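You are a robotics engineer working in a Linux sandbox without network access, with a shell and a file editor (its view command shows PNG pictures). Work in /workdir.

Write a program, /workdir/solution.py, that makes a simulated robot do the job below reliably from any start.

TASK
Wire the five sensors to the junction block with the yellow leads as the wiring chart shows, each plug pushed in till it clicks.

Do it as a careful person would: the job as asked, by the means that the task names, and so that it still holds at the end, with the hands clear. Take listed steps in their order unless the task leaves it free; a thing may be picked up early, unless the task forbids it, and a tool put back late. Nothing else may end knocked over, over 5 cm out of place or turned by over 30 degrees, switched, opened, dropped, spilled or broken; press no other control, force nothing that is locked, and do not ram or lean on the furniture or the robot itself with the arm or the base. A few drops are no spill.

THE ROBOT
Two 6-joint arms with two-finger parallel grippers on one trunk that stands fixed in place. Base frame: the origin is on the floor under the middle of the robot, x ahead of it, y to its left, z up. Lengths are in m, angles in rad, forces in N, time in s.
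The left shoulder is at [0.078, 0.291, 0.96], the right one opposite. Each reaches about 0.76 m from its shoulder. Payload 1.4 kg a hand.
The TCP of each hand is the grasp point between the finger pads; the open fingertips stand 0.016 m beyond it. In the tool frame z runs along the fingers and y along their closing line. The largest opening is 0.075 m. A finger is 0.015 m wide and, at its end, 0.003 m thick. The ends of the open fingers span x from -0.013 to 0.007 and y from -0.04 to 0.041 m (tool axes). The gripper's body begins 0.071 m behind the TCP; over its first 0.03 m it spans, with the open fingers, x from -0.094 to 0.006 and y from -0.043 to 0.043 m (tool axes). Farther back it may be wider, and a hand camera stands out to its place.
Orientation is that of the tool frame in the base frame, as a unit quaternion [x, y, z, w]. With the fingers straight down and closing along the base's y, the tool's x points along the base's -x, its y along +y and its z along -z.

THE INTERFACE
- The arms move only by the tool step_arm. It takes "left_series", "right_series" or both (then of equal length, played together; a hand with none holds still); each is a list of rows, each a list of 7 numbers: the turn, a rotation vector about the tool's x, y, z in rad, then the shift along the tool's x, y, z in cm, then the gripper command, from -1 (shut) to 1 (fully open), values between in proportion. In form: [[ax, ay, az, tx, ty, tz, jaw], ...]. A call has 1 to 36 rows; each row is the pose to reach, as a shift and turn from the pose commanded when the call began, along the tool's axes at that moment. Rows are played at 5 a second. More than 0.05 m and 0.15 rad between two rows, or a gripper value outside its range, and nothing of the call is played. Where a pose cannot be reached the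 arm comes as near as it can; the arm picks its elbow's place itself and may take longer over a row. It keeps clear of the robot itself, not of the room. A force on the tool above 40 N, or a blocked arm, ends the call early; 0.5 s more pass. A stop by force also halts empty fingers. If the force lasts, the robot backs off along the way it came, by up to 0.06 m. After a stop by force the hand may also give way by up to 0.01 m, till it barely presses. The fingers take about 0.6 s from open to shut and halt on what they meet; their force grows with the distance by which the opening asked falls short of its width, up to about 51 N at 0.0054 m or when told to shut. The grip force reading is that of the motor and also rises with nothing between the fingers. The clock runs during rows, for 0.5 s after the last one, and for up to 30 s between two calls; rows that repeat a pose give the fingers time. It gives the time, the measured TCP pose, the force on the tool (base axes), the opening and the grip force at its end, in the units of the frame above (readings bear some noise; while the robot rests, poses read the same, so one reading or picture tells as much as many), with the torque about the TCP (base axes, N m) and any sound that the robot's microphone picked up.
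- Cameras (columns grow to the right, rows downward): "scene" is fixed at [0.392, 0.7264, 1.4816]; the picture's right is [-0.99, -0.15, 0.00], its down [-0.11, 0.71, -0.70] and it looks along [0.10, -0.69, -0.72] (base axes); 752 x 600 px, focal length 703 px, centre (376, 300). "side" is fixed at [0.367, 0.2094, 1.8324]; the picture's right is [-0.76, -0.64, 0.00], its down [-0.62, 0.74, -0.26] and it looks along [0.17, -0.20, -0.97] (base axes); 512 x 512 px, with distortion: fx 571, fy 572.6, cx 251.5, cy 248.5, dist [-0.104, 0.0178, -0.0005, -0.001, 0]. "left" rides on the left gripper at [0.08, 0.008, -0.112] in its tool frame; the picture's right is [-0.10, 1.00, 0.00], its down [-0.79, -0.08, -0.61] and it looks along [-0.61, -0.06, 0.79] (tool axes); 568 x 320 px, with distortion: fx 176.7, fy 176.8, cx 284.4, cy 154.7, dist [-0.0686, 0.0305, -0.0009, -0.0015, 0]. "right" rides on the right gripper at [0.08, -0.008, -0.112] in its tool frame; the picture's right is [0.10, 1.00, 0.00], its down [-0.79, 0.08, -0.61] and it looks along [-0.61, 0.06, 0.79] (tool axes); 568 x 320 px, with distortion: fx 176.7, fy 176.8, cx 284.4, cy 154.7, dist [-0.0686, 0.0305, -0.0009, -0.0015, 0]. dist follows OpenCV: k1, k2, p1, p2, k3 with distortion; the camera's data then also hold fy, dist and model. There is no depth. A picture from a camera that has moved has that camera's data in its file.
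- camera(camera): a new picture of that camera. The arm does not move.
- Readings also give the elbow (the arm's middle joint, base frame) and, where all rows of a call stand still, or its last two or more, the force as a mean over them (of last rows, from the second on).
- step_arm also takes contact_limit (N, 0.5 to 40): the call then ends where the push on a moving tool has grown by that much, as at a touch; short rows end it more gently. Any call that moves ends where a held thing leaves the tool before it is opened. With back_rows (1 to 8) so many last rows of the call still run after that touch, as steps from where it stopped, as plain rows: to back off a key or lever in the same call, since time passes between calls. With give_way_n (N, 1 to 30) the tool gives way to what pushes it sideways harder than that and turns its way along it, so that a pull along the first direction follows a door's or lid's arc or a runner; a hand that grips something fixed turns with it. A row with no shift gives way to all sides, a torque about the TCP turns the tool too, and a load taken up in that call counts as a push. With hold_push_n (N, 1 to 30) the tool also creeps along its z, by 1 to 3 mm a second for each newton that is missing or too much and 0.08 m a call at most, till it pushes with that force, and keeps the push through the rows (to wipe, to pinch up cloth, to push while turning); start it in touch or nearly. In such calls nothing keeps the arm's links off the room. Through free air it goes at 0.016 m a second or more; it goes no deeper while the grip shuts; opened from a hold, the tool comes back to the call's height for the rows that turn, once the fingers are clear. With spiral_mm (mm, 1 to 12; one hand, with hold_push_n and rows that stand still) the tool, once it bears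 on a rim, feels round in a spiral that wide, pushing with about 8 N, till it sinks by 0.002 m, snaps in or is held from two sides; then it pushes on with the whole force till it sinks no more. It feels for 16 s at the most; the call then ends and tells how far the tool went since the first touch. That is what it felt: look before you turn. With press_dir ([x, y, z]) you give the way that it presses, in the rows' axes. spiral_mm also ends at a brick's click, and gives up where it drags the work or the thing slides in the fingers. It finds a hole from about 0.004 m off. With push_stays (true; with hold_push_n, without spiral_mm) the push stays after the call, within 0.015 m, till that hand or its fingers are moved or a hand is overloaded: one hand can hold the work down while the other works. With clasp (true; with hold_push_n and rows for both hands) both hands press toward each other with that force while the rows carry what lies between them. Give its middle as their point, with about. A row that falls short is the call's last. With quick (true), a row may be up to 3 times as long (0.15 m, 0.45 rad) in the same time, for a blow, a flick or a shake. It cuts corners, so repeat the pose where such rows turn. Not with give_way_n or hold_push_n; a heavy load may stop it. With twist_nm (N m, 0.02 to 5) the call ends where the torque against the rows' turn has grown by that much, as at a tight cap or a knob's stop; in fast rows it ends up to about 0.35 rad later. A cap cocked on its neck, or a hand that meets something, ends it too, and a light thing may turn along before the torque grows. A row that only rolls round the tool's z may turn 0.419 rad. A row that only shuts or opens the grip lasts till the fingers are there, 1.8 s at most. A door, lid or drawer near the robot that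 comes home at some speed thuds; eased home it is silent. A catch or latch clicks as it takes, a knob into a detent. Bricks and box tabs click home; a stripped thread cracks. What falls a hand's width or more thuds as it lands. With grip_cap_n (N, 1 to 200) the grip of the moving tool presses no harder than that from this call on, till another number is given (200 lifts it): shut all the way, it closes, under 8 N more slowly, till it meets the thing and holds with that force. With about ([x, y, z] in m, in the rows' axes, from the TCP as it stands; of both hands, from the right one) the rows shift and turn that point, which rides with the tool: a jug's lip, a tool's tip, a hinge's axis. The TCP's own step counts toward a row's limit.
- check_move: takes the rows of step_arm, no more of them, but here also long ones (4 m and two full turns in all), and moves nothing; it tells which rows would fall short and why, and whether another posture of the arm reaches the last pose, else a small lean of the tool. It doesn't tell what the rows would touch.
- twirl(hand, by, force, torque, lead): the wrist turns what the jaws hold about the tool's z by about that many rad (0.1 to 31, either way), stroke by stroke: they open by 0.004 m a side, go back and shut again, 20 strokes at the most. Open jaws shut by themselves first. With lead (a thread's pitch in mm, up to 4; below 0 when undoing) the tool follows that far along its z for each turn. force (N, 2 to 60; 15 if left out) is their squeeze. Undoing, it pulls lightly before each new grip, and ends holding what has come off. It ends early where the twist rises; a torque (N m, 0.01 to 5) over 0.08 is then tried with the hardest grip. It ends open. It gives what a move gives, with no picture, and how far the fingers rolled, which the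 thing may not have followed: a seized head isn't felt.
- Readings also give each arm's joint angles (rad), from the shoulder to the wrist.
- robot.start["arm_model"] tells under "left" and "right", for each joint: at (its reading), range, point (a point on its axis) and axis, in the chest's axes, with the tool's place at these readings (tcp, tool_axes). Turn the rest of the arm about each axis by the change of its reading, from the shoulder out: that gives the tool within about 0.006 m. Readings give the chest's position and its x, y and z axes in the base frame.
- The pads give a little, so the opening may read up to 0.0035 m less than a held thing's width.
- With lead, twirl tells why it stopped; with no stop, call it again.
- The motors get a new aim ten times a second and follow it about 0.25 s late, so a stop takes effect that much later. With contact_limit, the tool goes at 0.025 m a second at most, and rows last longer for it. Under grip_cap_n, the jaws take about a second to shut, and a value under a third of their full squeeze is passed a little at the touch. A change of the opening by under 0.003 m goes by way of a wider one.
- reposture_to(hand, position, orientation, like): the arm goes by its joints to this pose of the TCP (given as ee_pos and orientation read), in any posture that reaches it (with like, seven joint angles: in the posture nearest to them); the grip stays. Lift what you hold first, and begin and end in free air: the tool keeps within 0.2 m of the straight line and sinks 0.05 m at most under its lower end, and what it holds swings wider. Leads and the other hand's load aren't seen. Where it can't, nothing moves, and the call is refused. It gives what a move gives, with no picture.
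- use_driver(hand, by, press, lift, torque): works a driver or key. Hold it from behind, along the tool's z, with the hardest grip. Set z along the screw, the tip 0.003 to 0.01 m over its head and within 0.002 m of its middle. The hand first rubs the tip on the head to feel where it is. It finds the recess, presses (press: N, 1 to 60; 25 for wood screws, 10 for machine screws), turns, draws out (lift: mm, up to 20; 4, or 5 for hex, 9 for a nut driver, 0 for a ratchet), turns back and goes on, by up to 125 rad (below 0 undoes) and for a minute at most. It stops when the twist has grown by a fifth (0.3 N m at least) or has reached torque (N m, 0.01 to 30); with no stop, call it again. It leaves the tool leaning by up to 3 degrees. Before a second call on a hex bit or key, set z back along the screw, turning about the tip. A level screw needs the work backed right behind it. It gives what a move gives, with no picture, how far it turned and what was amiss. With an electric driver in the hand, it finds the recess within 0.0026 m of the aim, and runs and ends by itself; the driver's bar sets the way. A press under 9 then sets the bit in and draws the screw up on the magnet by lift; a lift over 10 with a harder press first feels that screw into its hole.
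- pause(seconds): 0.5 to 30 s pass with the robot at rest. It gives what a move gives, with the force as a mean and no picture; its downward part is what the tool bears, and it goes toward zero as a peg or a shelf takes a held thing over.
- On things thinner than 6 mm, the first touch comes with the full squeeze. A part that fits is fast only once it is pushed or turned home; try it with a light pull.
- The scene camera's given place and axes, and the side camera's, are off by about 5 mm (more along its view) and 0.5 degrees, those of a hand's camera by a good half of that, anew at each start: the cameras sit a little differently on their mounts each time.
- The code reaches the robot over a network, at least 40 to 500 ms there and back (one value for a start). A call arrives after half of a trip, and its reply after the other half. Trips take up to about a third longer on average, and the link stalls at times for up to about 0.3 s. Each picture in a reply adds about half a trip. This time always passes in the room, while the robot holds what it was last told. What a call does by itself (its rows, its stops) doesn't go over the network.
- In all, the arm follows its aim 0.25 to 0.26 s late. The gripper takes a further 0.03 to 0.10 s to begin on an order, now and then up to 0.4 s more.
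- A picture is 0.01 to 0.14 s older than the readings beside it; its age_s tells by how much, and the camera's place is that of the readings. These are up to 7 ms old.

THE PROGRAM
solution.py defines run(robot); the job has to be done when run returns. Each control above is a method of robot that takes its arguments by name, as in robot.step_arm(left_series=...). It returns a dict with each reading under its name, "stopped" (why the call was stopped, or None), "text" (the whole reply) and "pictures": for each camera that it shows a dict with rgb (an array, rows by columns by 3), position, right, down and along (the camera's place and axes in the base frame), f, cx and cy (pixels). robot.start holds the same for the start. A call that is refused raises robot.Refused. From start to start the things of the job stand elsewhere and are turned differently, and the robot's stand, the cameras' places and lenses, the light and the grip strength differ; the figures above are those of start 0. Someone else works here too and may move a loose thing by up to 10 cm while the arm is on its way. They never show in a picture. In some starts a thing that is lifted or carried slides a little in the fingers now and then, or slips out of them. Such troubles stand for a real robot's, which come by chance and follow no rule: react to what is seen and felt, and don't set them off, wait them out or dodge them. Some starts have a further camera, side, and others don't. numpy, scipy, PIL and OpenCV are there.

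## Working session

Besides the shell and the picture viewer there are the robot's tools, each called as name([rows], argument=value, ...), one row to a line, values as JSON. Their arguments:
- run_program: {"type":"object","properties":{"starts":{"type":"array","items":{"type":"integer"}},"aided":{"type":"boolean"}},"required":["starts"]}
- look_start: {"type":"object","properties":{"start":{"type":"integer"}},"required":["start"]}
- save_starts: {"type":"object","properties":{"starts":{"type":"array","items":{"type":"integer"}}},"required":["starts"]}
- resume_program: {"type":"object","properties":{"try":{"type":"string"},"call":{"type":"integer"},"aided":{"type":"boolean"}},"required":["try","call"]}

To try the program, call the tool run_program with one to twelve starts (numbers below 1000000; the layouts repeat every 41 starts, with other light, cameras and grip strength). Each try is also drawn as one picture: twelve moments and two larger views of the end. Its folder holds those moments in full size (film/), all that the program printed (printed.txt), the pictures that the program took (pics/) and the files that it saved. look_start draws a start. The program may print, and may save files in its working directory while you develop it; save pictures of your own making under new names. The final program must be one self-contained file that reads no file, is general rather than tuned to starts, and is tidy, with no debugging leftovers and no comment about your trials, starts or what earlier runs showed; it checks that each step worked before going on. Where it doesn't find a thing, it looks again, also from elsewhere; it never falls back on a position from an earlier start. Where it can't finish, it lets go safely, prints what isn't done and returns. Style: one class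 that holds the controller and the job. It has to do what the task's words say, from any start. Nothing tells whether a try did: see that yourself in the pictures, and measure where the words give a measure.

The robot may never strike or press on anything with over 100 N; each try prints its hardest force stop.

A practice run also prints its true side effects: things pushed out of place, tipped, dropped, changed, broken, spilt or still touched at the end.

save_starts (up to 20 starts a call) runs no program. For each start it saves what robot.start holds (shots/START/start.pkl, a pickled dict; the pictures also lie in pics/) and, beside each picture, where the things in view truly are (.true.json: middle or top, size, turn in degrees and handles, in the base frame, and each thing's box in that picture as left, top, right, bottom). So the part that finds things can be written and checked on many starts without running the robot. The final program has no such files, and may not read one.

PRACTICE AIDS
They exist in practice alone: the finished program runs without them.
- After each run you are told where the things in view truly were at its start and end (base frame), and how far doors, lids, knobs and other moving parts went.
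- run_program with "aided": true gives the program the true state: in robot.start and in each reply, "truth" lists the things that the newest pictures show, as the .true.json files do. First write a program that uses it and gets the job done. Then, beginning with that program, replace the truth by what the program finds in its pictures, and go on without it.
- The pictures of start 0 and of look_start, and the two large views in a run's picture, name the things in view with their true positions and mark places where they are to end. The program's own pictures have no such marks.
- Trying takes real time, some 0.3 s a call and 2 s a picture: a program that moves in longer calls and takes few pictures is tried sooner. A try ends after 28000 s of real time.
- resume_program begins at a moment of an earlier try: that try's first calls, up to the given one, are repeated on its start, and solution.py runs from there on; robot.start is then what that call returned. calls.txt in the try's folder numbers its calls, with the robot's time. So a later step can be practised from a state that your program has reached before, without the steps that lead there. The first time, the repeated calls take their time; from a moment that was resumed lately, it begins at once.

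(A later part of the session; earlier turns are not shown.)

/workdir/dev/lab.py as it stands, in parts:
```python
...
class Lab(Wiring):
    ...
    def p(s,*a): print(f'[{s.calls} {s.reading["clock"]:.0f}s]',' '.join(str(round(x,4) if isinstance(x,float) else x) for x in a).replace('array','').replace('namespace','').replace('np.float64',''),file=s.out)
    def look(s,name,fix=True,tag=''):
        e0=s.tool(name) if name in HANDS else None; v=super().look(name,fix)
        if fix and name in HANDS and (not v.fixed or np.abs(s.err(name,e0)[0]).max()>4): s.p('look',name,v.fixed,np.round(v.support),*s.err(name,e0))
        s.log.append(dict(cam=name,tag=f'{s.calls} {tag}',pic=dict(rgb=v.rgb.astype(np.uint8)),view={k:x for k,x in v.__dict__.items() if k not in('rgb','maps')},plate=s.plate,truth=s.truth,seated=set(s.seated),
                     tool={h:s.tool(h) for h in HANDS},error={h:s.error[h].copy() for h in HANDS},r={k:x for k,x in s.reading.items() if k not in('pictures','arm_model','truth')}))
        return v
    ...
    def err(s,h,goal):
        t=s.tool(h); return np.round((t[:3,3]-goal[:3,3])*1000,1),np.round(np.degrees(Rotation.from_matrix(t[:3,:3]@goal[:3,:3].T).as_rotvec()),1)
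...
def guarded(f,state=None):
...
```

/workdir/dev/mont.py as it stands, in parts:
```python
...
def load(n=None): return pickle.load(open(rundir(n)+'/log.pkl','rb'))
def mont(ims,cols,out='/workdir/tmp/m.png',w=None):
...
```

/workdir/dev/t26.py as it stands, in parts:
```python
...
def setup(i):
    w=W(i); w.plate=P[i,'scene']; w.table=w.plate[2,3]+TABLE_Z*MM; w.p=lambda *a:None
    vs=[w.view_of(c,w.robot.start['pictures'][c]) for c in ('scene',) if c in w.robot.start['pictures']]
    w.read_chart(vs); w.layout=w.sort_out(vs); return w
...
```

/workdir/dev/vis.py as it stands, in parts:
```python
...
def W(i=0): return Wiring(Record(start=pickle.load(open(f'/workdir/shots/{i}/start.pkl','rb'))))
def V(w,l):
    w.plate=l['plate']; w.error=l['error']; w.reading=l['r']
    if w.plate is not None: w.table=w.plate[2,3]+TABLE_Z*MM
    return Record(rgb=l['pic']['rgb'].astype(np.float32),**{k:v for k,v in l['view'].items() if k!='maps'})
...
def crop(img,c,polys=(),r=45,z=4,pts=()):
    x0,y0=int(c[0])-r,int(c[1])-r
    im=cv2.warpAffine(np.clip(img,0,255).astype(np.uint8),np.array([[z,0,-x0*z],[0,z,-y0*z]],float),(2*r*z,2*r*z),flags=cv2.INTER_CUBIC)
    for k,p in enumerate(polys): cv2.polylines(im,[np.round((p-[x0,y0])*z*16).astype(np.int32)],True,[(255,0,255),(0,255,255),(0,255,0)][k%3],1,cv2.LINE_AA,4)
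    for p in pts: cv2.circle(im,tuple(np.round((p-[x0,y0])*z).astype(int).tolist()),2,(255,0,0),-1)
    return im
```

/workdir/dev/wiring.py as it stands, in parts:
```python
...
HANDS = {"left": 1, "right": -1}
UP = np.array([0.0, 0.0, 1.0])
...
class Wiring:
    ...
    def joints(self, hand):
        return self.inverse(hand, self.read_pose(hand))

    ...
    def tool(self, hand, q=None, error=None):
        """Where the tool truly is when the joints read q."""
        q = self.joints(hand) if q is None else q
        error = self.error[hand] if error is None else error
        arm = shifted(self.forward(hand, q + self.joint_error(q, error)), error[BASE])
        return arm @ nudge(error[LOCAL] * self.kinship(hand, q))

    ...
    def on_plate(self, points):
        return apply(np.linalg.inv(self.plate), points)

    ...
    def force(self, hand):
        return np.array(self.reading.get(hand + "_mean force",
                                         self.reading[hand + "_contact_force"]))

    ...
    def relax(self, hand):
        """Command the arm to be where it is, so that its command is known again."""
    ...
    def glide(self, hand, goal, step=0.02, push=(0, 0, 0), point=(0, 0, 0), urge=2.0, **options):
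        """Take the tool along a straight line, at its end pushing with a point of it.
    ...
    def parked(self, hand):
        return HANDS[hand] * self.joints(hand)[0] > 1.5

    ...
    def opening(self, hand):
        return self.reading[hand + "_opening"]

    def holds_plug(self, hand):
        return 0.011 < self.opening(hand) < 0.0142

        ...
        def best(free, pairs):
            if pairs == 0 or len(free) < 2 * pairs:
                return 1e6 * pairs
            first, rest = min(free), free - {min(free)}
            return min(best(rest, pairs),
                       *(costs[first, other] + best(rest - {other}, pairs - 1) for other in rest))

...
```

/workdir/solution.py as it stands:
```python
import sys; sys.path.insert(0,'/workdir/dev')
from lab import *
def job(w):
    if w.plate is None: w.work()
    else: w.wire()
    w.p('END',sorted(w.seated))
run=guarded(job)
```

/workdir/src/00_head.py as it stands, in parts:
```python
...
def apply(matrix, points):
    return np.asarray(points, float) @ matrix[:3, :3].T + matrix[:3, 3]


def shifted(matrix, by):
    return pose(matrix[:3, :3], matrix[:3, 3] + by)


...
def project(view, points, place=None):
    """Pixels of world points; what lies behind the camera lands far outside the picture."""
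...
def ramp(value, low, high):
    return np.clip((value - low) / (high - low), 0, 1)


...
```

View /workdir/tmp/m.png

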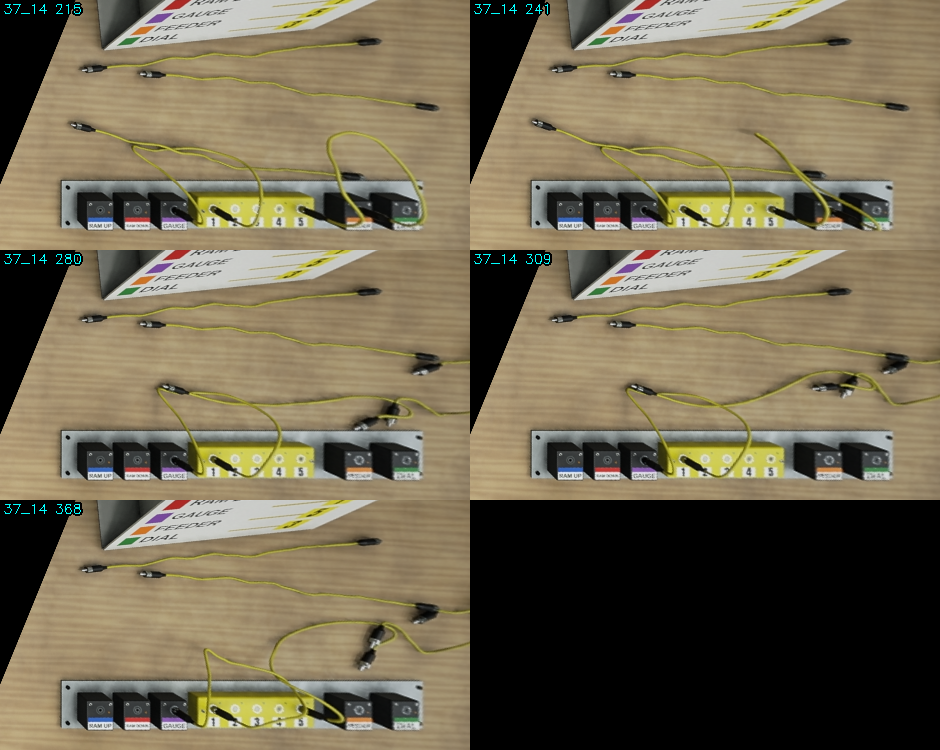

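```bash
cd /workdir && sed -n 462,469p runs/037_start13/calls.txt | cut -c1-150; ls runs/037_start13/state_4* runs/037_start6/state_[34]* runs/037_start14/state_2*; cat > dev/exp_hook.py <<'E'
import sys,glob; sys.path.insert(0,'/workdir/dev')
from lab import *
def pickstate(robot):
    s=os.getcwd().split('start')[-1].split('_')[0]; best=None
    for f in glob.glob(f'/workdir/runs/037_start{s}/state_*.pkl'):
        c=pickle.load(open(f,'rb'))['reading']['clock']
        if c<=robot.start['clock']+1 and (not best or c>best[0]): best=(c,f)
    return best[1]
def job(w):
    h=[h for h in HANDS if not w.parked(h)][0]
    w.jaw[h]=0 if w.holds_plug(h) else w.opening(h)
    w.relax(h)
    for c in list(w.cameras)+[h]: w.look(c,False)
    t=w.tool(h)
    for k in range(1,13):
        w.glide(h,shifted(t,0.02*k*UP),0.01,urge=1)
        w.p('up',round(w.tool(h)[2,3]-w.table,3),w.force(h),w.reading[h+'_ft_torque'],np.round(1000*(w.aim[h]-w.joints(h))),*w.err(h,shifted(t,0.02*k*UP)))
        if k%3==0:
            for c in w.cameras: w.look(c)
        if 'pop' in w.sounds: break
def run(robot): guarded(job,pickstate(robot))(robot)
E
cp dev/exp_hook.py solution.py
```

```text
462 731.2 s step_arm
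463 732.6 s step_arm
464 733.6 s step_arm
465 735.0 s step_arm
466 736.6 s step_arm
467 742.8 s step_arm
468 742.9 s camera
469 743.0 s camera
runs/037_start13/state_446.pkl
runs/037_start13/state_467.pkl
runs/037_start13/state_476.pkl
runs/037_start13/state_483.pkl
runs/037_start13/state_498.pkl
runs/037_start14/state_214.pkl
runs/037_start14/state_240.pkl
runs/037_start14/state_26.pkl
runs/037_start14/state_27.pkl
runs/037_start14/state_279.pkl
runs/037_start6/state_333.pkl
runs/037_start6/state_382.pkl
runs/037_start6/state_441.pkl
runs/037_start6/state_463.pkl
runs/037_start6/state_492.pkl
```

resume_program(try="037_start13", call=466, aided=true)

```text
start 13: the program ran to its end; ended at 764 s after 33 calls; force stops 4, the hardest at 40 N; side effects: sw lead4 is still touched; picture: runs/038_start13/film.png
truly, at the start (base frame, m): sensor lead middle [0.544, -0.013, 0.743]; sensor plug middle [0.539, 0.265, 0.747], turned 2.0 degrees; sensor plug middle [0.549, -0.29, 0.747], turned 1.0 degrees; sensor lead middle [0.57, -0.168, 0.743]; sensor plug middle [0.587, 0.109, 0.747], turned -3.0 degrees; sensor plug middle [0.552, -0.445, 0.747], turned -3.0 degrees; sensor lead middle [0.616, -0.001, 0.743]; sensor plug middle [0.615, 0.276, 0.747], turned 7.0 degrees; sensor plug middle [0.599, -0.277, 0.747], turned -8.0 degrees; sensor lead middle [0.644, -0.108, 0.743]; sensor plug middle [0.677, 0.167, 0.747], turned -96.0 degrees; sensor plug middle [0.612, -0.383, 0.747], turned -14.0 degrees; sensor lead middle [0.67, 0.073, 0.743]; sensor plug middle [0.644, 0.348, 0.747], turned -7.0 degrees; sensor plug middle [0.687, -0.203, 0.747], turned -10.0 degrees; pump cover middle [0.15, 0.765, 0.747], turned -5.0 degrees
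truly, at the end (base frame, m): sensor lead middle [0.522, 0.008, 0.798]; sensor plug middle [0.467, 0.105, 0.794], turned -136.0 degrees; sensor plug middle [0.463, 0.024, 0.785], turned 179.0 degrees; sensor lead middle [0.55, -0.188, 0.823]; sensor plug middle [0.465, -0.144, 0.785], turned -23.0 degrees; sensor plug middle [0.466, -0.245, 0.793], turned -90.0 degrees; sensor lead middle [0.545, 0.033, 0.821]; sensor plug middle [0.466, 0.175, 0.794], turned 0.0 degrees; sensor plug middle [0.464, -0.102, 0.785], turned -180.0 degrees; sensor lead middle [0.524, -0.205, 0.904]; sensor plug middle [0.465, -0.061, 0.787], turned -1.0 degrees; sensor plug middle [0.466, -0.334, 0.794], turned -136.0 degrees; sensor lead middle [0.598, 0.022, 0.743]; sensor plug middle [0.65, 0.294, 0.747], turned 1.0 degrees; sensor plug middle [0.547, -0.249, 0.747], turned 2.0 degrees; wiring chart middle [0.863, -0.078, 0.873], turned -87.0 degrees
```

```bash
cd /workdir && cat runs/038_start13/out.txt | cut -c1-200; cat dev/sv.py; cat dev/vis.py; ls runs/038_start13/pics
```

```text
[451 739s] up 0.066 [ 2.6  0.7 -2.8] [0.0, -0.02, -0.02] [ -2. -20. -15.  19.   1.  -1.] [-0.8  0.7 -5.7] [0.  0.2 0. ]
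[452 741s] up 0.088 [-0.3  0.7 -1.6] [-0.02, -0.04, -0.04] [ -3. -26.  -6.   9.  -3.  -6.] [-0.4 -0.1 -3.4] [ 0.   0.4 -0.2]
[453 742s] up 0.109 [-1.1  0.3 -0.5] [0.0, -0.07, -0.02] [ -3. -23.  -5.   8.  -2.  -9.] [-0.4 -0.2 -2.3] [-0.1  0.3 -0.1]
[456 744s] up 0.131 [-1.2 -0.7 -1.8] [0.0, -0.11, 0.0] [ -2. -18.  -7.   7.   1.  -7.] [-0.4  0.  -0.2] [0.1 0.1 0. ]
[457 745s] up 0.141 [-6.4  0.3 -4. ] [-0.16, -0.22, -0.02] [ -3.   1. -28.  15.  12.   1.] [ -3.8  -2.6 -10.7] [-1.   1.3  0.5]
[458 747s] up 0.145 [-7.7 -0.2 -9.4] [-0.02, -0.68, 0.08] [ -3. -30. -32.  49.  28.  14.] [  2.2  -3.4 -26. ] [-1.1  1.4  0.5]
[461 749s] up 0.153 [-12.4   0.4 -12.7] [-0.33, -1.53, 0.11] [  -6.  -14. -108.  214.   62.   28.] [ 29.3  -5.6 -38.9] [-2.9 -4.5  1.4]
[462 749s]    >> step_arm right hand out of reach, approached as far as the arm can: row 5 (row 5: joint 4 at its end (1 is at the shoulder); short by 0.009 m and 0.017 rad)
[463 751s] up 0.149 [-10.4   0.   -4.2] [-0.21, -0.5, -0.03] [ -1. -12.  11.  22.  16.  12.] [ 54.8  -9.4 -62.7] [-4.5 -9.3  2.5]
[464 751s]    >> step_arm stopped in row 5 (right hand): the force on the tool passed its limit at 40 N (the readings are from after the stop); the commanded pose is now the measured one
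[466 754s] up 0.138 [-2.6 -0.1 -1.3] [-0.05, -0.06, 0.01] [-2. 16. -8. 11.  2. -1.] [ 64.   -5.  -93.5] [ -3.7 -10.4   2.1]
[469 754s]    >> step_arm stopped in row 5 (right hand): the force on the tool passed its limit at 40 N (the readings are from after the stop); the commanded pose is now the measured one
[471 758s] up 0.128 [0.1 0.1 0.8] [0.01, -0.05, 0.01] [-1. 22. -8. 16.  3. -0.] [  61.7   -4.3 -123.8] [-3.1 -9.4  1.9]
[472 758s]    >> step_arm stopped in row 6 (right hand): the force on the tool passed its limit at 40 N (the readings are from after the stop); the commanded pose is now the measured one
[474 761s] up 0.117 [1.2 0.1 0.3] [0.03, 0.05, 0.03] [ -1.   3. -11.   7.   2.   0.] [  74.2   -2.1 -154.3] [ -2.5 -11.1   1.7]
[475 761s]    >> step_arm stopped in row 4 (right hand): the force on the tool passed its limit at 40 N (the readings are from after the stop); the commanded pose is now the measured one
[477 764s] up 0.093 [-0.5  0.2  0.1] [0.02, 0.0, 0.03] [ -2.   8. -12.   4.   0.   1.] [  55.7   -1.5 -198. ] [-2.3 -5.5  1.5]
import sys; sys.path.insert(0,'/workdir/dev')
from vis import *
# montage of survey pictures, cropped to the work area
ims=[]
for r in sys.argv[3:]:
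    r,_,sel=r.partition(':'); L=[l for l in load(r) if l['cam']==sys.argv[1] and l['plate'] is not None]; w=W(0)
    if sel: L=[L[i] for i in eval(sel)]
    for l in L:
        v=V(w,l); p=project(v,apply(w.plate,[(x,y,z) for x in(-0.08,0.27) for y in(-0.38,0.42) for z in(-0.03,0.05)])); a=np.maximum(p.min(0),0).astype(int); b=p.max(0).astype(int)
        ims.append(lab(l['pic']['rgb'][a[1]:b[1],a[0]:b[0]],r+' '+l['tag']))
mont(ims,int(sys.argv[2]),w=min(1900//int(sys.argv[2]),700))
import sys; sys.path.insert(0,'/workdir/dev')
from wiring import *; from mont import *; import time
np.set_printoptions(precision=4,suppress=True,linewidth=170)
def W(i=0): return Wiring(Record(start=pickle.load(open(f'/workdir/shots/{i}/start.pkl','rb'))))
def V(w,l):
    w.plate=l['plate']; w.error=l['error']; w.reading=l['r']
    if w.plate is not None: w.table=w.plate[2,3]+TABLE_Z*MM
    return Record(rgb=l['pic']['rgb'].astype(np.float32),**{k:v for k,v in l['view'].items() if k!='maps'})
def outline(v,tip,way):
    b=unit(np.cross(way,tip-v.pose[:3,3])); P=[]
    for a,e,r,_ in PLUG: P+=[(a,r),(e,r)]
    P=np.array(P+[(a,-r) for a,r in P[::-1]])*MM
    return project(v,tip-P[:,:1]*way+P[:,1:]*b)
def crop(img,c,polys=(),r=45,z=4,pts=()):
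    x0,y0=int(c[0])-r,int(c[1])-r
    im=cv2.warpAffine(np.clip(img,0,255).astype(np.uint8),np.array([[z,0,-x0*z],[0,z,-y0*z]],float),(2*r*z,2*r*z),flags=cv2.INTER_CUBIC)
    for k,p in enumerate(polys): cv2.polylines(im,[np.round((p-[x0,y0])*z*16).astype(np.int32)],True,[(255,0,255),(0,255,255),(0,255,0)][k%3],1,cv2.LINE_AA,4)
    for p in pts: cv2.circle(im,tuple(np.round((p-[x0,y0])*z).astype(int).tolist()),2,(255,0,0),-1)
    return im
516_scene.json
516_scene.png
517_side.json
517_side.png
518_right.json
518_right.png
522_scene.json
522_scene.png
523_side.json
523_side.png
527_scene.json
527_scene.png
528_side.json
528_side.png
535_scene.json
535_scene.png
536_side.json
536_side.png
546_scene.json
546_scene.png
547_side.json
547_side.png
```

```bash
cd /workdir && cat > dev/hv.py <<'E'
import sys; sys.path.insert(0,'/workdir/dev')
from vis import *
# hv.py cols radius hand run[:sel]  fixed-camera crops about a hand
ims=[]
for r in sys.argv[4:]:
    r,_,sel=r.partition(':'); L=[l for l in load(r) if l['cam'] not in HANDS]; w=W(0)
    if sel: L=[L[i] for i in eval(sel)]
    for l in L:
        v=V(w,l); c=project(v,apply(l['tool'][sys.argv[3]],[0,0,-0.04]))
        ims.append(lab(crop(v.rgb,c,r=int(sys.argv[2]),z=2),r+' '+l['tag']))
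mont(ims,int(sys.argv[1]))
E
python dev/hv.py 3 110 right '38_13:[0,2,4,1,3,5]'
```

```text
(no output)
```

View /workdir/tmp/m.png

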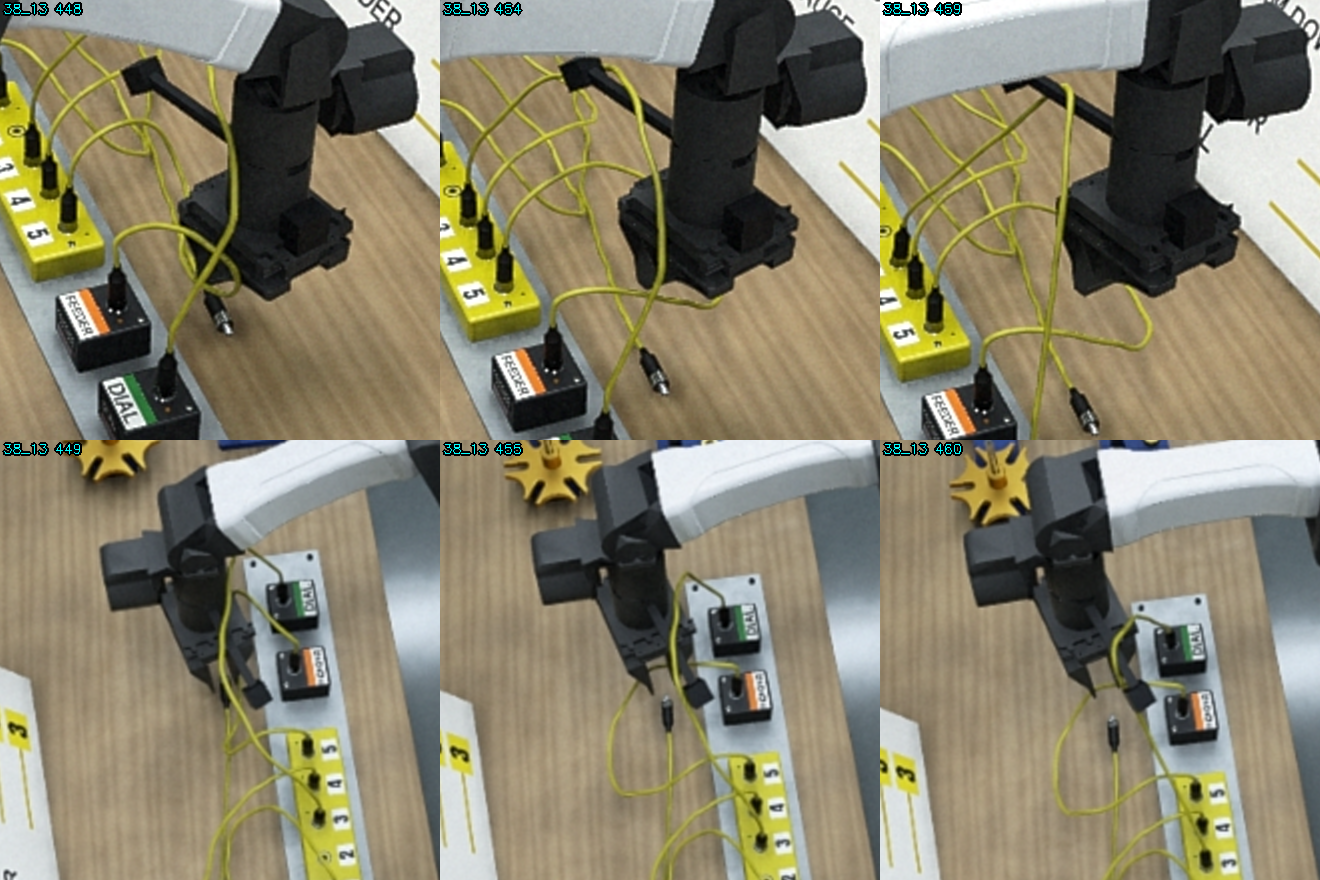

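```bash
cd /workdir && sed -i "s/if 'pop' in w.sounds: break/if 'pop' in w.sounds or np.linalg.norm(w.force(h))>13:\n            for c in list(w.cameras)+[h]: w.look(c,False)\n            break/" dev/exp_hook.py && cp dev/exp_hook.py solution.py
```

```text
(no output)
```

resume_program(try="037_start6", call=348)

```text
start 6: the program ran to its end; ended at 631 s after 26 calls; force stops 1, the hardest at 40 N; side effects: sw lead3 b is still touched; sw lead2 is still touched; picture: runs/039_start6/film.png
truly, at the start (base frame, m): sensor lead middle [0.512, 0.033, 0.745]; sensor plug middle [0.518, 0.311, 0.747], turned 176.0 degrees; sensor plug middle [0.515, -0.244, 0.747], turned -3.0 degrees; sensor lead middle [0.56, -0.042, 0.744]; sensor plug middle [0.591, 0.233, 0.747], turned -1.0 degrees; sensor plug middle [0.554, -0.318, 0.747], turned 19.0 degrees; sensor lead middle [0.548, 0.12, 0.743]; sensor plug middle [0.528, 0.397, 0.747], turned 6.0 degrees; sensor plug middle [0.569, -0.156, 0.747], turned 3.0 degrees; sensor lead middle [0.647, -0.109, 0.743]; sensor plug middle [0.678, 0.166, 0.747], turned -5.0 degrees; sensor plug middle [0.616, -0.385, 0.747], turned -6.0 degrees; sensor lead middle [0.757, -0.043, 0.743]; sensor plug middle [0.791, 0.232, 0.747], turned -6.0 degrees; sensor plug middle [0.723, -0.318, 0.747], turned -7.0 degrees; foot bush middle [0.447, -0.558, 0.755], turned 180.0 degrees
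truly, at the end (base frame, m): sensor lead middle [0.541, 0.075, 0.82]; sensor plug middle [0.467, 0.155, 0.793], turned -135.0 degrees; sensor plug middle [0.464, 0.073, 0.785], turned -135.0 degrees; sensor lead middle [0.518, -0.117, 0.904]; sensor plug middle [0.465, -0.094, 0.786], turned 0.0 degrees; sensor plug middle [0.465, -0.195, 0.794], turned -91.0 degrees; sensor lead middle [0.552, 0.029, 0.809]; sensor plug middle [0.568, 0.287, 0.747], turned 4.0 degrees; sensor plug middle [0.564, -0.205, 0.941], turned 109.0 degrees; sensor lead middle [0.647, -0.109, 0.743]; sensor plug middle [0.678, 0.166, 0.747], turned -5.0 degrees; sensor plug middle [0.616, -0.385, 0.747], turned -5.0 degrees; sensor lead middle [0.757, -0.043, 0.743]; sensor plug middle [0.791, 0.232, 0.747], turned -6.0 degrees; sensor plug middle [0.723, -0.318, 0.747], turned -7.0 degrees; wiring chart middle [0.897, -0.034, 0.873], turned -91.0 degrees
```

resume_program(try="037_start14", call=256)

```text
start 14: the program ran to its end; ended at 476 s after 26 calls; force stops 0; side effects: sw lead3 b is still touched; sw lead2 is still touched; picture: runs/040_start14/film.png
truly, at the start (base frame, m): sensor lead middle [0.501, 0.113, 0.744]; sensor plug middle [0.491, 0.389, 0.747], turned -4.0 degrees; sensor plug middle [0.514, -0.163, 0.747], turned -36.0 degrees; sensor lead middle [0.503, 0.017, 0.744]; sensor plug middle [0.52, 0.293, 0.747], turned 2.0 degrees; sensor plug middle [0.497, -0.26, 0.747], turned 8.0 degrees; sensor lead middle [0.512, 0.091, 0.744]; sensor plug middle [0.563, 0.363, 0.747], turned 38.0 degrees; sensor plug middle [0.464, -0.182, 0.747], turned -4.0 degrees; sensor lead middle [0.639, -0.052, 0.743]; sensor plug middle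 [0.667, 0.224, 0.747], turned 4.0 degrees; sensor plug middle [0.603, -0.327, 0.747], turned -3.0 degrees; sensor lead middle [0.705, 0.064, 0.743]; sensor plug middle [0.678, 0.34, 0.747], turned 10.0 degrees; sensor plug middle [0.732, -0.212, 0.747], turned 10.0 degrees; foot bush middle [0.397, -0.508, 0.755], turned 180.0 degrees
truly, at the end (base frame, m): sensor lead middle [0.487, 0.175, 0.796]; sensor plug middle [0.417, 0.205, 0.793], turned -135.0 degrees; sensor plug middle [0.414, 0.124, 0.785], turned 180.0 degrees; sensor lead middle [0.487, -0.068, 0.866]; sensor plug middle [0.415, -0.044, 0.785], turned 0.0 degrees; sensor plug middle [0.415, -0.145, 0.794], turned -43.0 degrees; sensor lead middle [0.501, 0.095, 0.784]; sensor plug middle [0.56, 0.359, 0.747], turned -13.0 degrees; sensor plug middle [0.464, -0.162, 0.872], turned 86.0 degrees; sensor lead middle [0.639, -0.052, 0.743]; sensor plug middle [0.667, 0.224, 0.747], turned 4.0 degrees; sensor plug middle [0.603, -0.327, 0.747], turned -3.0 degrees; sensor lead middle [0.705, 0.064, 0.743]; sensor plug middle [0.678, 0.34, 0.747], turned 10.0 degrees; sensor plug middle [0.732, -0.212, 0.747], turned 10.0 degrees; spacer sleeve middle [0.442, -0.508, 0.767], turned 180.0 degrees
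```

```bash
cd /workdir; cat runs/039_start6/out.txt runs/040_start14/out.txt | cut -c1-160; python dev/hv.py 4 100 right '39_6:[0,1,-2,-1]' '40_14:[0,1,2,-1]'
```

```text
[338 612s] up 0.053 [ 1.   0.7 -3.1] [0.01, -0.05, 0.0] [ -0. -25.  -8.  11.   2.  -1.] [-1.3 -0.7 -6.3] [-0.2  0.5 -0. ]
[339 614s] up 0.078 [ 4.8  1.9 -1.3] [-0.02, -0.02, -0.04] [  1. -24.  -2.   8.   0.  -1.] [ 0.5 -0.3 -1.2] [ 0.1  0.1 -0.1]
[340 615s] up 0.096 [ 0.3  0.4 -2.3] [0.02, -0.06, 0.02] [  4. -19. -18.  23.  -7.  -0.] [ 0.3  0.1 -3.1] [ 0.1 -0.1  0. ]
[343 617s] up 0.117 [-3.  -1.  -1.4] [0.02, -0.05, -0.02] [  3.   2. -12.  21.  -5.   1.] [ 1.3  0.9 -1.9] [ 0.  -0.3  0.1]
[344 618s] up 0.14 [1.  0.3 0.1] [-0.01, -0.05, -0.02] [ -1.  19. -17.  26.   1.   3.] [2.1 1.2 0.8] [ 0.6 -0.6  0.1]
[345 620s] up 0.155 [-0.8 -0.4  0.1] [0.07, -0.06, 0.01] [  1. -42.  99. -31. -10.   2.] [ 2.8  1.5 -4. ] [ 0.4 -0.3 -0.2]
[348 621s] up 0.178 [ 3.8  1.  -0.6] [0.08, -0.01, -0.04] [   0.   56. -159.  109.   -5.   -4.] [-0.6 -0.7 -1.1] [ 0.4 -1.4  0. ]
[349 623s] up 0.18 [-0.5 -0.3 -0.5] [0.03, -0.11, -0.01] [   0.  125. -286.  174.    7.    1.] [ -8.7  -4.1 -18.9] [-0.2  0.3  0.1]
[350 624s] up 0.194 [-0.2 -0.1 -0.9] [-0.01, -0.08, 0.03] [   1.  174. -395.  225.    9.    8.] [-16.6  -8.  -24.9] [-0.5  0.8  0.1]
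[353 627s] up 0.209 [ 3.7  1.8 -0.5] [0.02, -0.05, 0.01] [   4.  236. -523.  294.    4.   10.] [-23.7 -10.8 -30.3] [-0.   0.8  0.1]
[354 627s]    >> step_arm right hand out of reach, approached as far as the arm can: row 1 (row 1: joint 4 at its end (1 is at the shoulder); short by 0.01 m an
[355 628s] up 0.208 [3.  0.8 1.5] [-0.01, 0.02, -0.03] [ 1. -4.  1.  2. -0.  1.] [-22.9 -10.7 -51.7] [-0.   0.8  0.1]
[356 628s]    >> step_arm right hand out of reach, approached as far as the arm can: row 2 (row 2: joint 4 at its end (1 is at the shoulder); short by 0.005 m a
[357 630s] up 0.21 [0.4 0.1 0.5] [0.05, -0.05, -0.02] [ 0. -4.  0.  9. -0. -0.] [-20.4  -8.6 -69.6] [ 0.3 -0.1  0.1]
[244 456s] up 0.05 [ 0.5  0.  -2.1] [0.02, -0.05, -0.03] [  1. -28. -14.  26.   1.   2.] [-0.5 -0.1 -8.8] [-0.1  0.2  0.1]
[245 457s] up 0.075 [ 1.   0.5 -2. ] [-0.03, -0.03, 0.01] [ -1. -28.  -5.  23.   5.   4.] [ 2.2  0.7 -4.3] [ 0.2 -0.4 -0.1]
[246 458s] up 0.095 [ 1.3  1.  -1.9] [0.0, -0.03, 0.03] [  2. -22. -11.  26.   6.  -0.] [ 1.3  1.  -3.7] [ 0.2 -0.3  0.1]
[248 460s] up 0.116 [ 0.9  0.2 -1.9] [0.0, -0.07, 0.0] [  0. -18. -18.  30.   6.  -2.] [ 1.7  1.  -3.1] [ 0.3 -0.5 -0.1]
[249 462s] up 0.135 [-0.3  0.1 -2.6] [0.03, -0.09, 0.0] [  2. -25.  -9.  21.   6.  -2.] [ 1.8  0.1 -3.9] [ 0.1 -0.1  0. ]
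[250 462s]    >> step_arm right hand out of reach, approached as far as the arm can: row 3 (row 3: joint 4 at its end (1 is at the shoulder); short by 0.009 m a
[251 464s] up 0.147 [3.6 2.4 0.4] [-0.07, 0.03, 0.01] [ 1. -0. -4.  4.  0.  1.] [  1.5   0.6 -11.9] [ 0.6 -0.8  0.1]
[253 464s]    >> step_arm right hand out of reach, approached as far as the arm can: row 2 (row 2: joint 4 at its end (1 is at the shoulder); short by 0.009 m a
[254 466s] up 0.147 [-1.  -0.4 -0.9] [0.01, 0.03, 0.0] [ 0.  0. -1.  1.  0.  0.] [  0.3   0.2 -32.5] [ 0.3 -0.4 -0. ]
[255 466s]    >> step_arm right hand out of reach, approached as far as the arm can: row 2 (row 2: joint 4 at its end (1 is at the shoulder); short by 0.01 m an
[256 468s] up 0.146 [ 3.2  1.6 -0.4] [-0.02, 0.03, 0.0] [-1.  1. -1.  2. -0. -0.] [ -0.5  -1.  -53.5] [ 0.2 -0.2  0. ]
[257 468s]    >> step_arm right hand out of reach, approached as far as the arm can: row 2 (row 2: joint 4 at its end (1 is at the shoulder); short by 0.011 m a
[258 470s] up 0.145 [-0.6 -0.8 -1. ] [-0.01, 0.0, -0.02] [-2. -3.  3. -2.  2. -2.] [ -1.6  -0.9 -74.5] [-0.1  0.1 -0. ]
[260 470s]    >> step_arm right hand out of reach, approached as far as the arm can: row 2 (row 2: joint 4 at its end (1 is at the shoulder); short by 0.011 m a
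[261 472s] up 0.144 [-2.7 -1.6 -0.9] [-0.01, 0.0, -0.01] [-1.  2. -4.  4.  2.  0.] [ -2.7  -2.2 -95. ] [-0.2  0.4  0. ]
[262 472s]    >> step_arm right hand out of reach, approached as far as the arm can: row 2 (row 2: joint 4 at its end (1 is at the shoulder); short by 0.011 m a
[263 474s] up 0.144 [-1.9 -1.5 -0.7] [-0.04, -0.01, -0.01] [-0. -1. -0.  1. -0. -0.] [  -2.8   -2.2 -115. ] [-0.2  0.5 -0.1]
[264 474s]    >> step_arm right hand out of reach, approached as far as the arm can: row 1 (row 1: joint 4 at its end (1 is at the shoulder); short by 0.004 m a
[265 476s] up 0.144 [2.  2.2 0. ] [-0.04, 0.06, -0.01] [-1.  0.  1.  3.  1. -0.] [  -2.    -1.4 -134.6] [-0.2  0.1  0.1]
```

View /workdir/tmp/m.png

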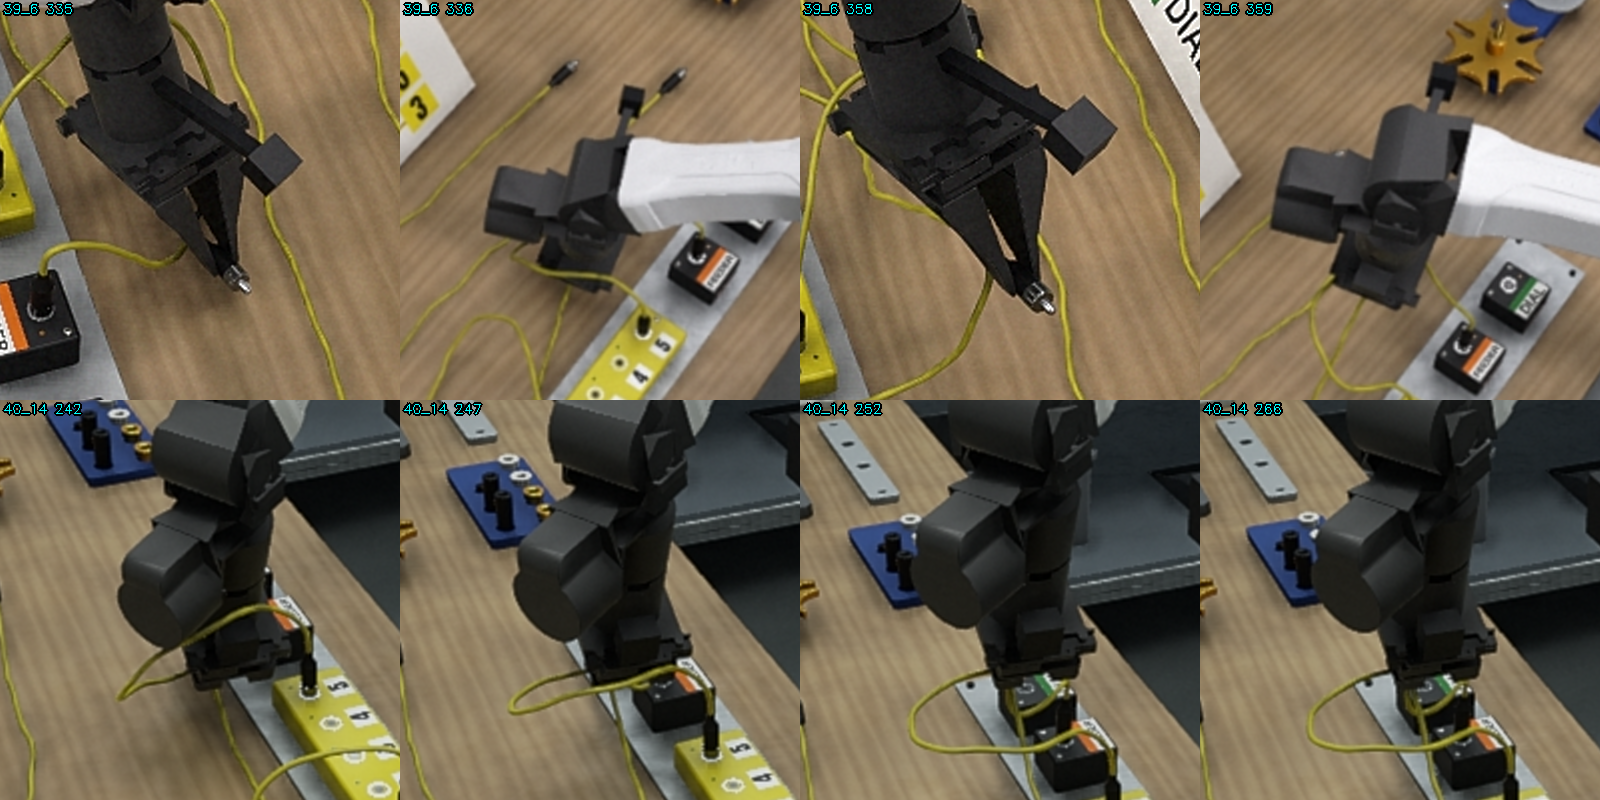

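```bash
cd /workdir && cat dev/pv.py; python dev/pv.py 5 70 '37_6:range(335,352)' '37_14:range(215,232)' '37_14:range(241,274)'
```

```text
import sys; sys.path.insert(0,'/workdir/dev')
from vis import *
# pv.py cols radius run:calls ...   (radius 0 = whole picture)
ims=[]; r0=int(sys.argv[2])
for r in sys.argv[3:]:
    r,_,sel=r.partition(':'); sel=eval(sel)
    for l in load(r):
        if int(l['tag'].split()[0]) in sel: ims.append(lab(crop(l['pic']['rgb'],(285,125),r=r0,z=max(1,135//r0)) if r0 else l['pic']['rgb'],r+' '+l['tag']))
mont(ims,int(sys.argv[1]))
```

View /workdir/tmp/m.png

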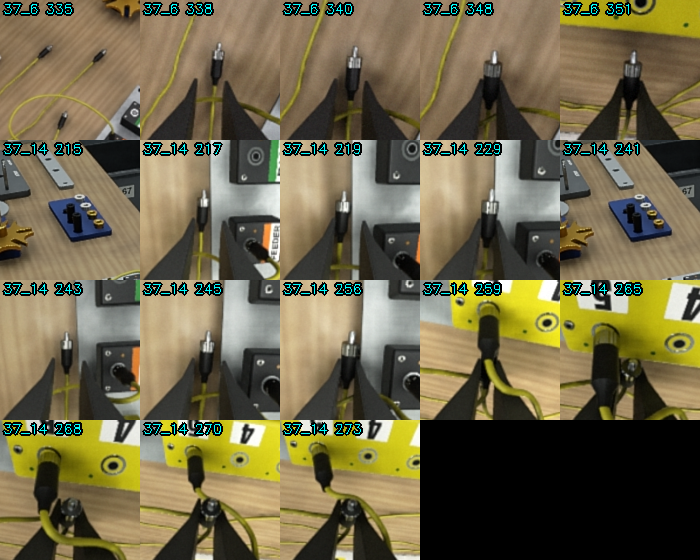

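```bash
cd /workdir && cat dev/t26.py | head -30; ls shots/0 shots/0/pics
```

```text
import sys; sys.path.insert(0,'/workdir/dev')
from vis import *
P=pickle.load(open('/workdir/tmp/plates.pkl','rb'))
def setup(i):
    w=W(i); w.plate=P[i,'scene']; w.table=w.plate[2,3]+TABLE_Z*MM; w.p=lambda *a:None
    vs=[w.view_of(c,w.robot.start['pictures'][c]) for c in ('scene',) if c in w.robot.start['pictures']]
    w.read_chart(vs); w.layout=w.sort_out(vs); return w
if __name__=='__main__':
  print(W(0).links['left'])
  for i in range(20):
    w=setup(i); C=np.linalg.inv(w.chart); best=[]
    for e in w.layout.ends:
        if e.real and e.mate:
            a,b=apply(C,[e.waist,e.other])
            if abs(a[0])>0.21 and b[0]*np.sign(a[0])<0.21:
                t=(0.21*np.sign(a[0])-a[0])/(b[0]-a[0]); best.append(((a+t*(b-a))[2]/0.866,a[0],e))
    d,x,e=min(best,key=lambda b:b[0]); print(i,round(d*1000),round(x*1000),e.waist,[ (lambda s:s and (s.yaw,s.tilt,s.lean))(w.plan_grip(h,e,w.styles('shift'))) for h in HANDS] if d<0.03 else '')
shots/0:
pics
start.pkl

shots/0/pics:
000_left.json
000_left.png
000_left.true.json
000_right.json
000_right.png
000_right.true.json
000_scene.json
000_scene.png
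000_scene.true.json
000_side.json
000_side.png
000_side.true.json
```

```bash
cd /workdir && cat > dev/t32.py <<'E'
import sys; sys.path.insert(0,'/workdir/dev')
from t26 import *
import os
if not os.path.exists('tmp/leads.pkl'):
    D={}
    for i in range(20):
        w=setup(i); D[i]=(w.plate[0,3],[sorted([w.on_plate(e.waist)[:2],w.on_plate(e.other)[:2]],key=lambda p:p[1]) for e in w.layout.ends if e.real and e.mate and id(e)<id(e.mate)])
    pickle.dump(D,open('tmp/leads.pkl','wb'))
D=pickle.load(open('tmp/leads.pkl','rb'))
Z=dict(P=(0.084,0.165),O=(-0.185,-0.084),R=(-0.042,0.235),G=(-0.275,0),B=(0.042,0.305))
def danger(p,done):
    d=0
    for k in done:
        a,b=Z[k]; ys=p[1]-np.sign(p[1])*np.array([0,0.1])
        d=max(d,ramp(p[0],0.18,0.12)*ramp(np.minimum(ys-a,b-ys),-0.04,0.0).mean()*(1 if k in 'PO' else 0.7))
    return d
def total(leads,order): return sum(danger(p,order[:k]) for k,l in enumerate(leads) for p in l)
orders=[o for o in itertools.permutations('PORGB') if o.index('P')<o.index('R')<o.index('B') and o.index('O')<o.index('G')]
for i,(x,leads) in D.items():
    leads=sorted(leads,key=lambda l:np.sum(np.abs(l)@[1,0.25]))
    b=min(orders,key=lambda o:total(leads,o))
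    bb=min(((total([leads[j] for j in p],o)+0.1*sum(abs(j-k) for k,j in enumerate(p)),p,o) for o in orders for p in itertools.permutations(range(len(leads)))))
    print(i,round(x,2),'%.1f'%total(leads,'PORGB'),'%.1f'%total(leads,b),''.join(b),'%.1f'%total([leads[j] for j in bb[1]],bb[2]),''.join(map(str,bb[1])),''.join(bb[2]),' | '.join('%.0f,%.0f %.0f,%.0f'%tuple(100*np.ravel(l)) for l in leads))
E
python dev/t32.py
```

```text
0 0.47 0.7 0.7 PORGB 0.3 21034 PRBOG 9,-17 4,37 | 15,-18 8,36 | 13,-33 12,20 | 17,-32 17,23 | 23,-30 28,24
1 0.31 0.5 0.0 OPRGB 0.0 01234 OPGRB 9,-22 12,33 | 18,-39 6,13 | 11,-33 18,21 | 18,-14 16,41 | 27,-16 22,39
2 0.41 0.5 0.2 OPRGB 0.2 01234 OPRGB 7,-21 11,33 | 13,-34 14,21 | 16,-26 17,28 | 17,-36 22,18 | 24,-16 15,37
3 0.32 0.8 0.8 PORGB 0.8 01234 PORBG 5,-28 6,27 | 6,-19 9,35 | 19,-36 7,17 | 15,-33 25,20 | 27,-37 19,16
4 0.41 0.1 0.1 PROGB 0.1 0123 PRBOG 13,-37 5,16 | 16,-30 17,25 | 18,-21 21,34 | 28,-18 24,36
5 0.42 1.3 0.8 PRBOG 0.4 10234 PRBOG 5,-18 8,36 | 9,-27 11,27 | 13,-34 14,21 | 14,-20 20,35 | 20,-33 21,22
6 0.47 0.7 0.6 PROGB 0.6 01234 PRBOG 5,-23 5,32 | 10,-14 6,41 | 9,-30 13,24 | 15,-37 21,18 | 26,-30 33,24
7 0.32 0.5 0.2 POGRB 0.2 01234 POGRB 7,-34 11,21 | 12,-21 8,34 | 16,-26 16,28 | 25,-21 13,32 | 22,-32 18,22
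8 0.32 0.8 0.5 OPRGB 0.3 10234 PRBOG 7,-22 8,33 | 7,-35 16,19 | 11,-24 13,30 | 19,-15 25,39 | 25,-36 28,18
9 0.27 0.5 0.0 OGPRB 0.0 0123 OGPRB 4,-6 12,36 | 15,19 7,34 | 15,28 7,34 | 28,-38 23,17
10 0.46 0.5 0.5 PORGB 0.3 10234 OGPRB 13,-35 3,18 | 12,-18 6,37 | 24,-34 15,20 | 19,-26 20,29 | 16,-16 28,37
11 0.31 0.3 0.0 PROGB 0.0 01234 PRBOG 8,-33 7,21 | 9,-23 6,31 | 16,-17 11,38 | 21,-29 18,26 | 25,-35 20,19
12 0.27 0.6 0.1 OPRGB 0.1 0123 OGPRB 12,17 5,21 | 5,21 19,27 | 17,-20 11,35 | 30,-37 23,17
13 0.46 1.3 0.6 OPRGB 0.2 10234 PRBOG 8,-22 8,33 | 9,-38 12,17 | 13,-21 15,34 | 15,-32 21,23 | 22,-14 18,41
14 0.42 1.0 0.7 PROGB 0.2 10234 PRBOG 10,-21 8,34 | 8,-30 10,24 | 5,-22 15,31 | 19,-37 25,17 | 32,-25 26,29
15 0.42 0.0 0.0 PORGB 0.0 0123 POGRB 5,-14 12,39 | 14,-16 5,38 | 22,-39 22,15 | 19,-31 31,22
16 0.37 0.2 0.1 OPGRB 0.1 01234 OGPRB 14,-42 5,12 | 6,-33 17,20 | 17,-20 10,33 | 26,-17 17,37 | 30,-24 22,30
17 0.27 1.2 0.4 PRBOG 0.0 10234 PRBOG 10,-19 11,36 | 12,-28 12,27 | 7,-27 20,26 | 16,-20 19,35 | 32,-36 22,18
18 0.36 0.5 0.5 POGRB 0.5 01234 POGRB 8,-19 9,36 | 15,-15 3,38 | 11,-36 19,18 | 19,-18 16,37 | 25,-34 14,20
19 0.32 0.9 0.6 PROGB 0.6 01234 PROBG 8,-27 6,27 | 7,-20 8,34 | 12,-30 10,25 | 18,-16 12,38 | 23,-19 33,35
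```

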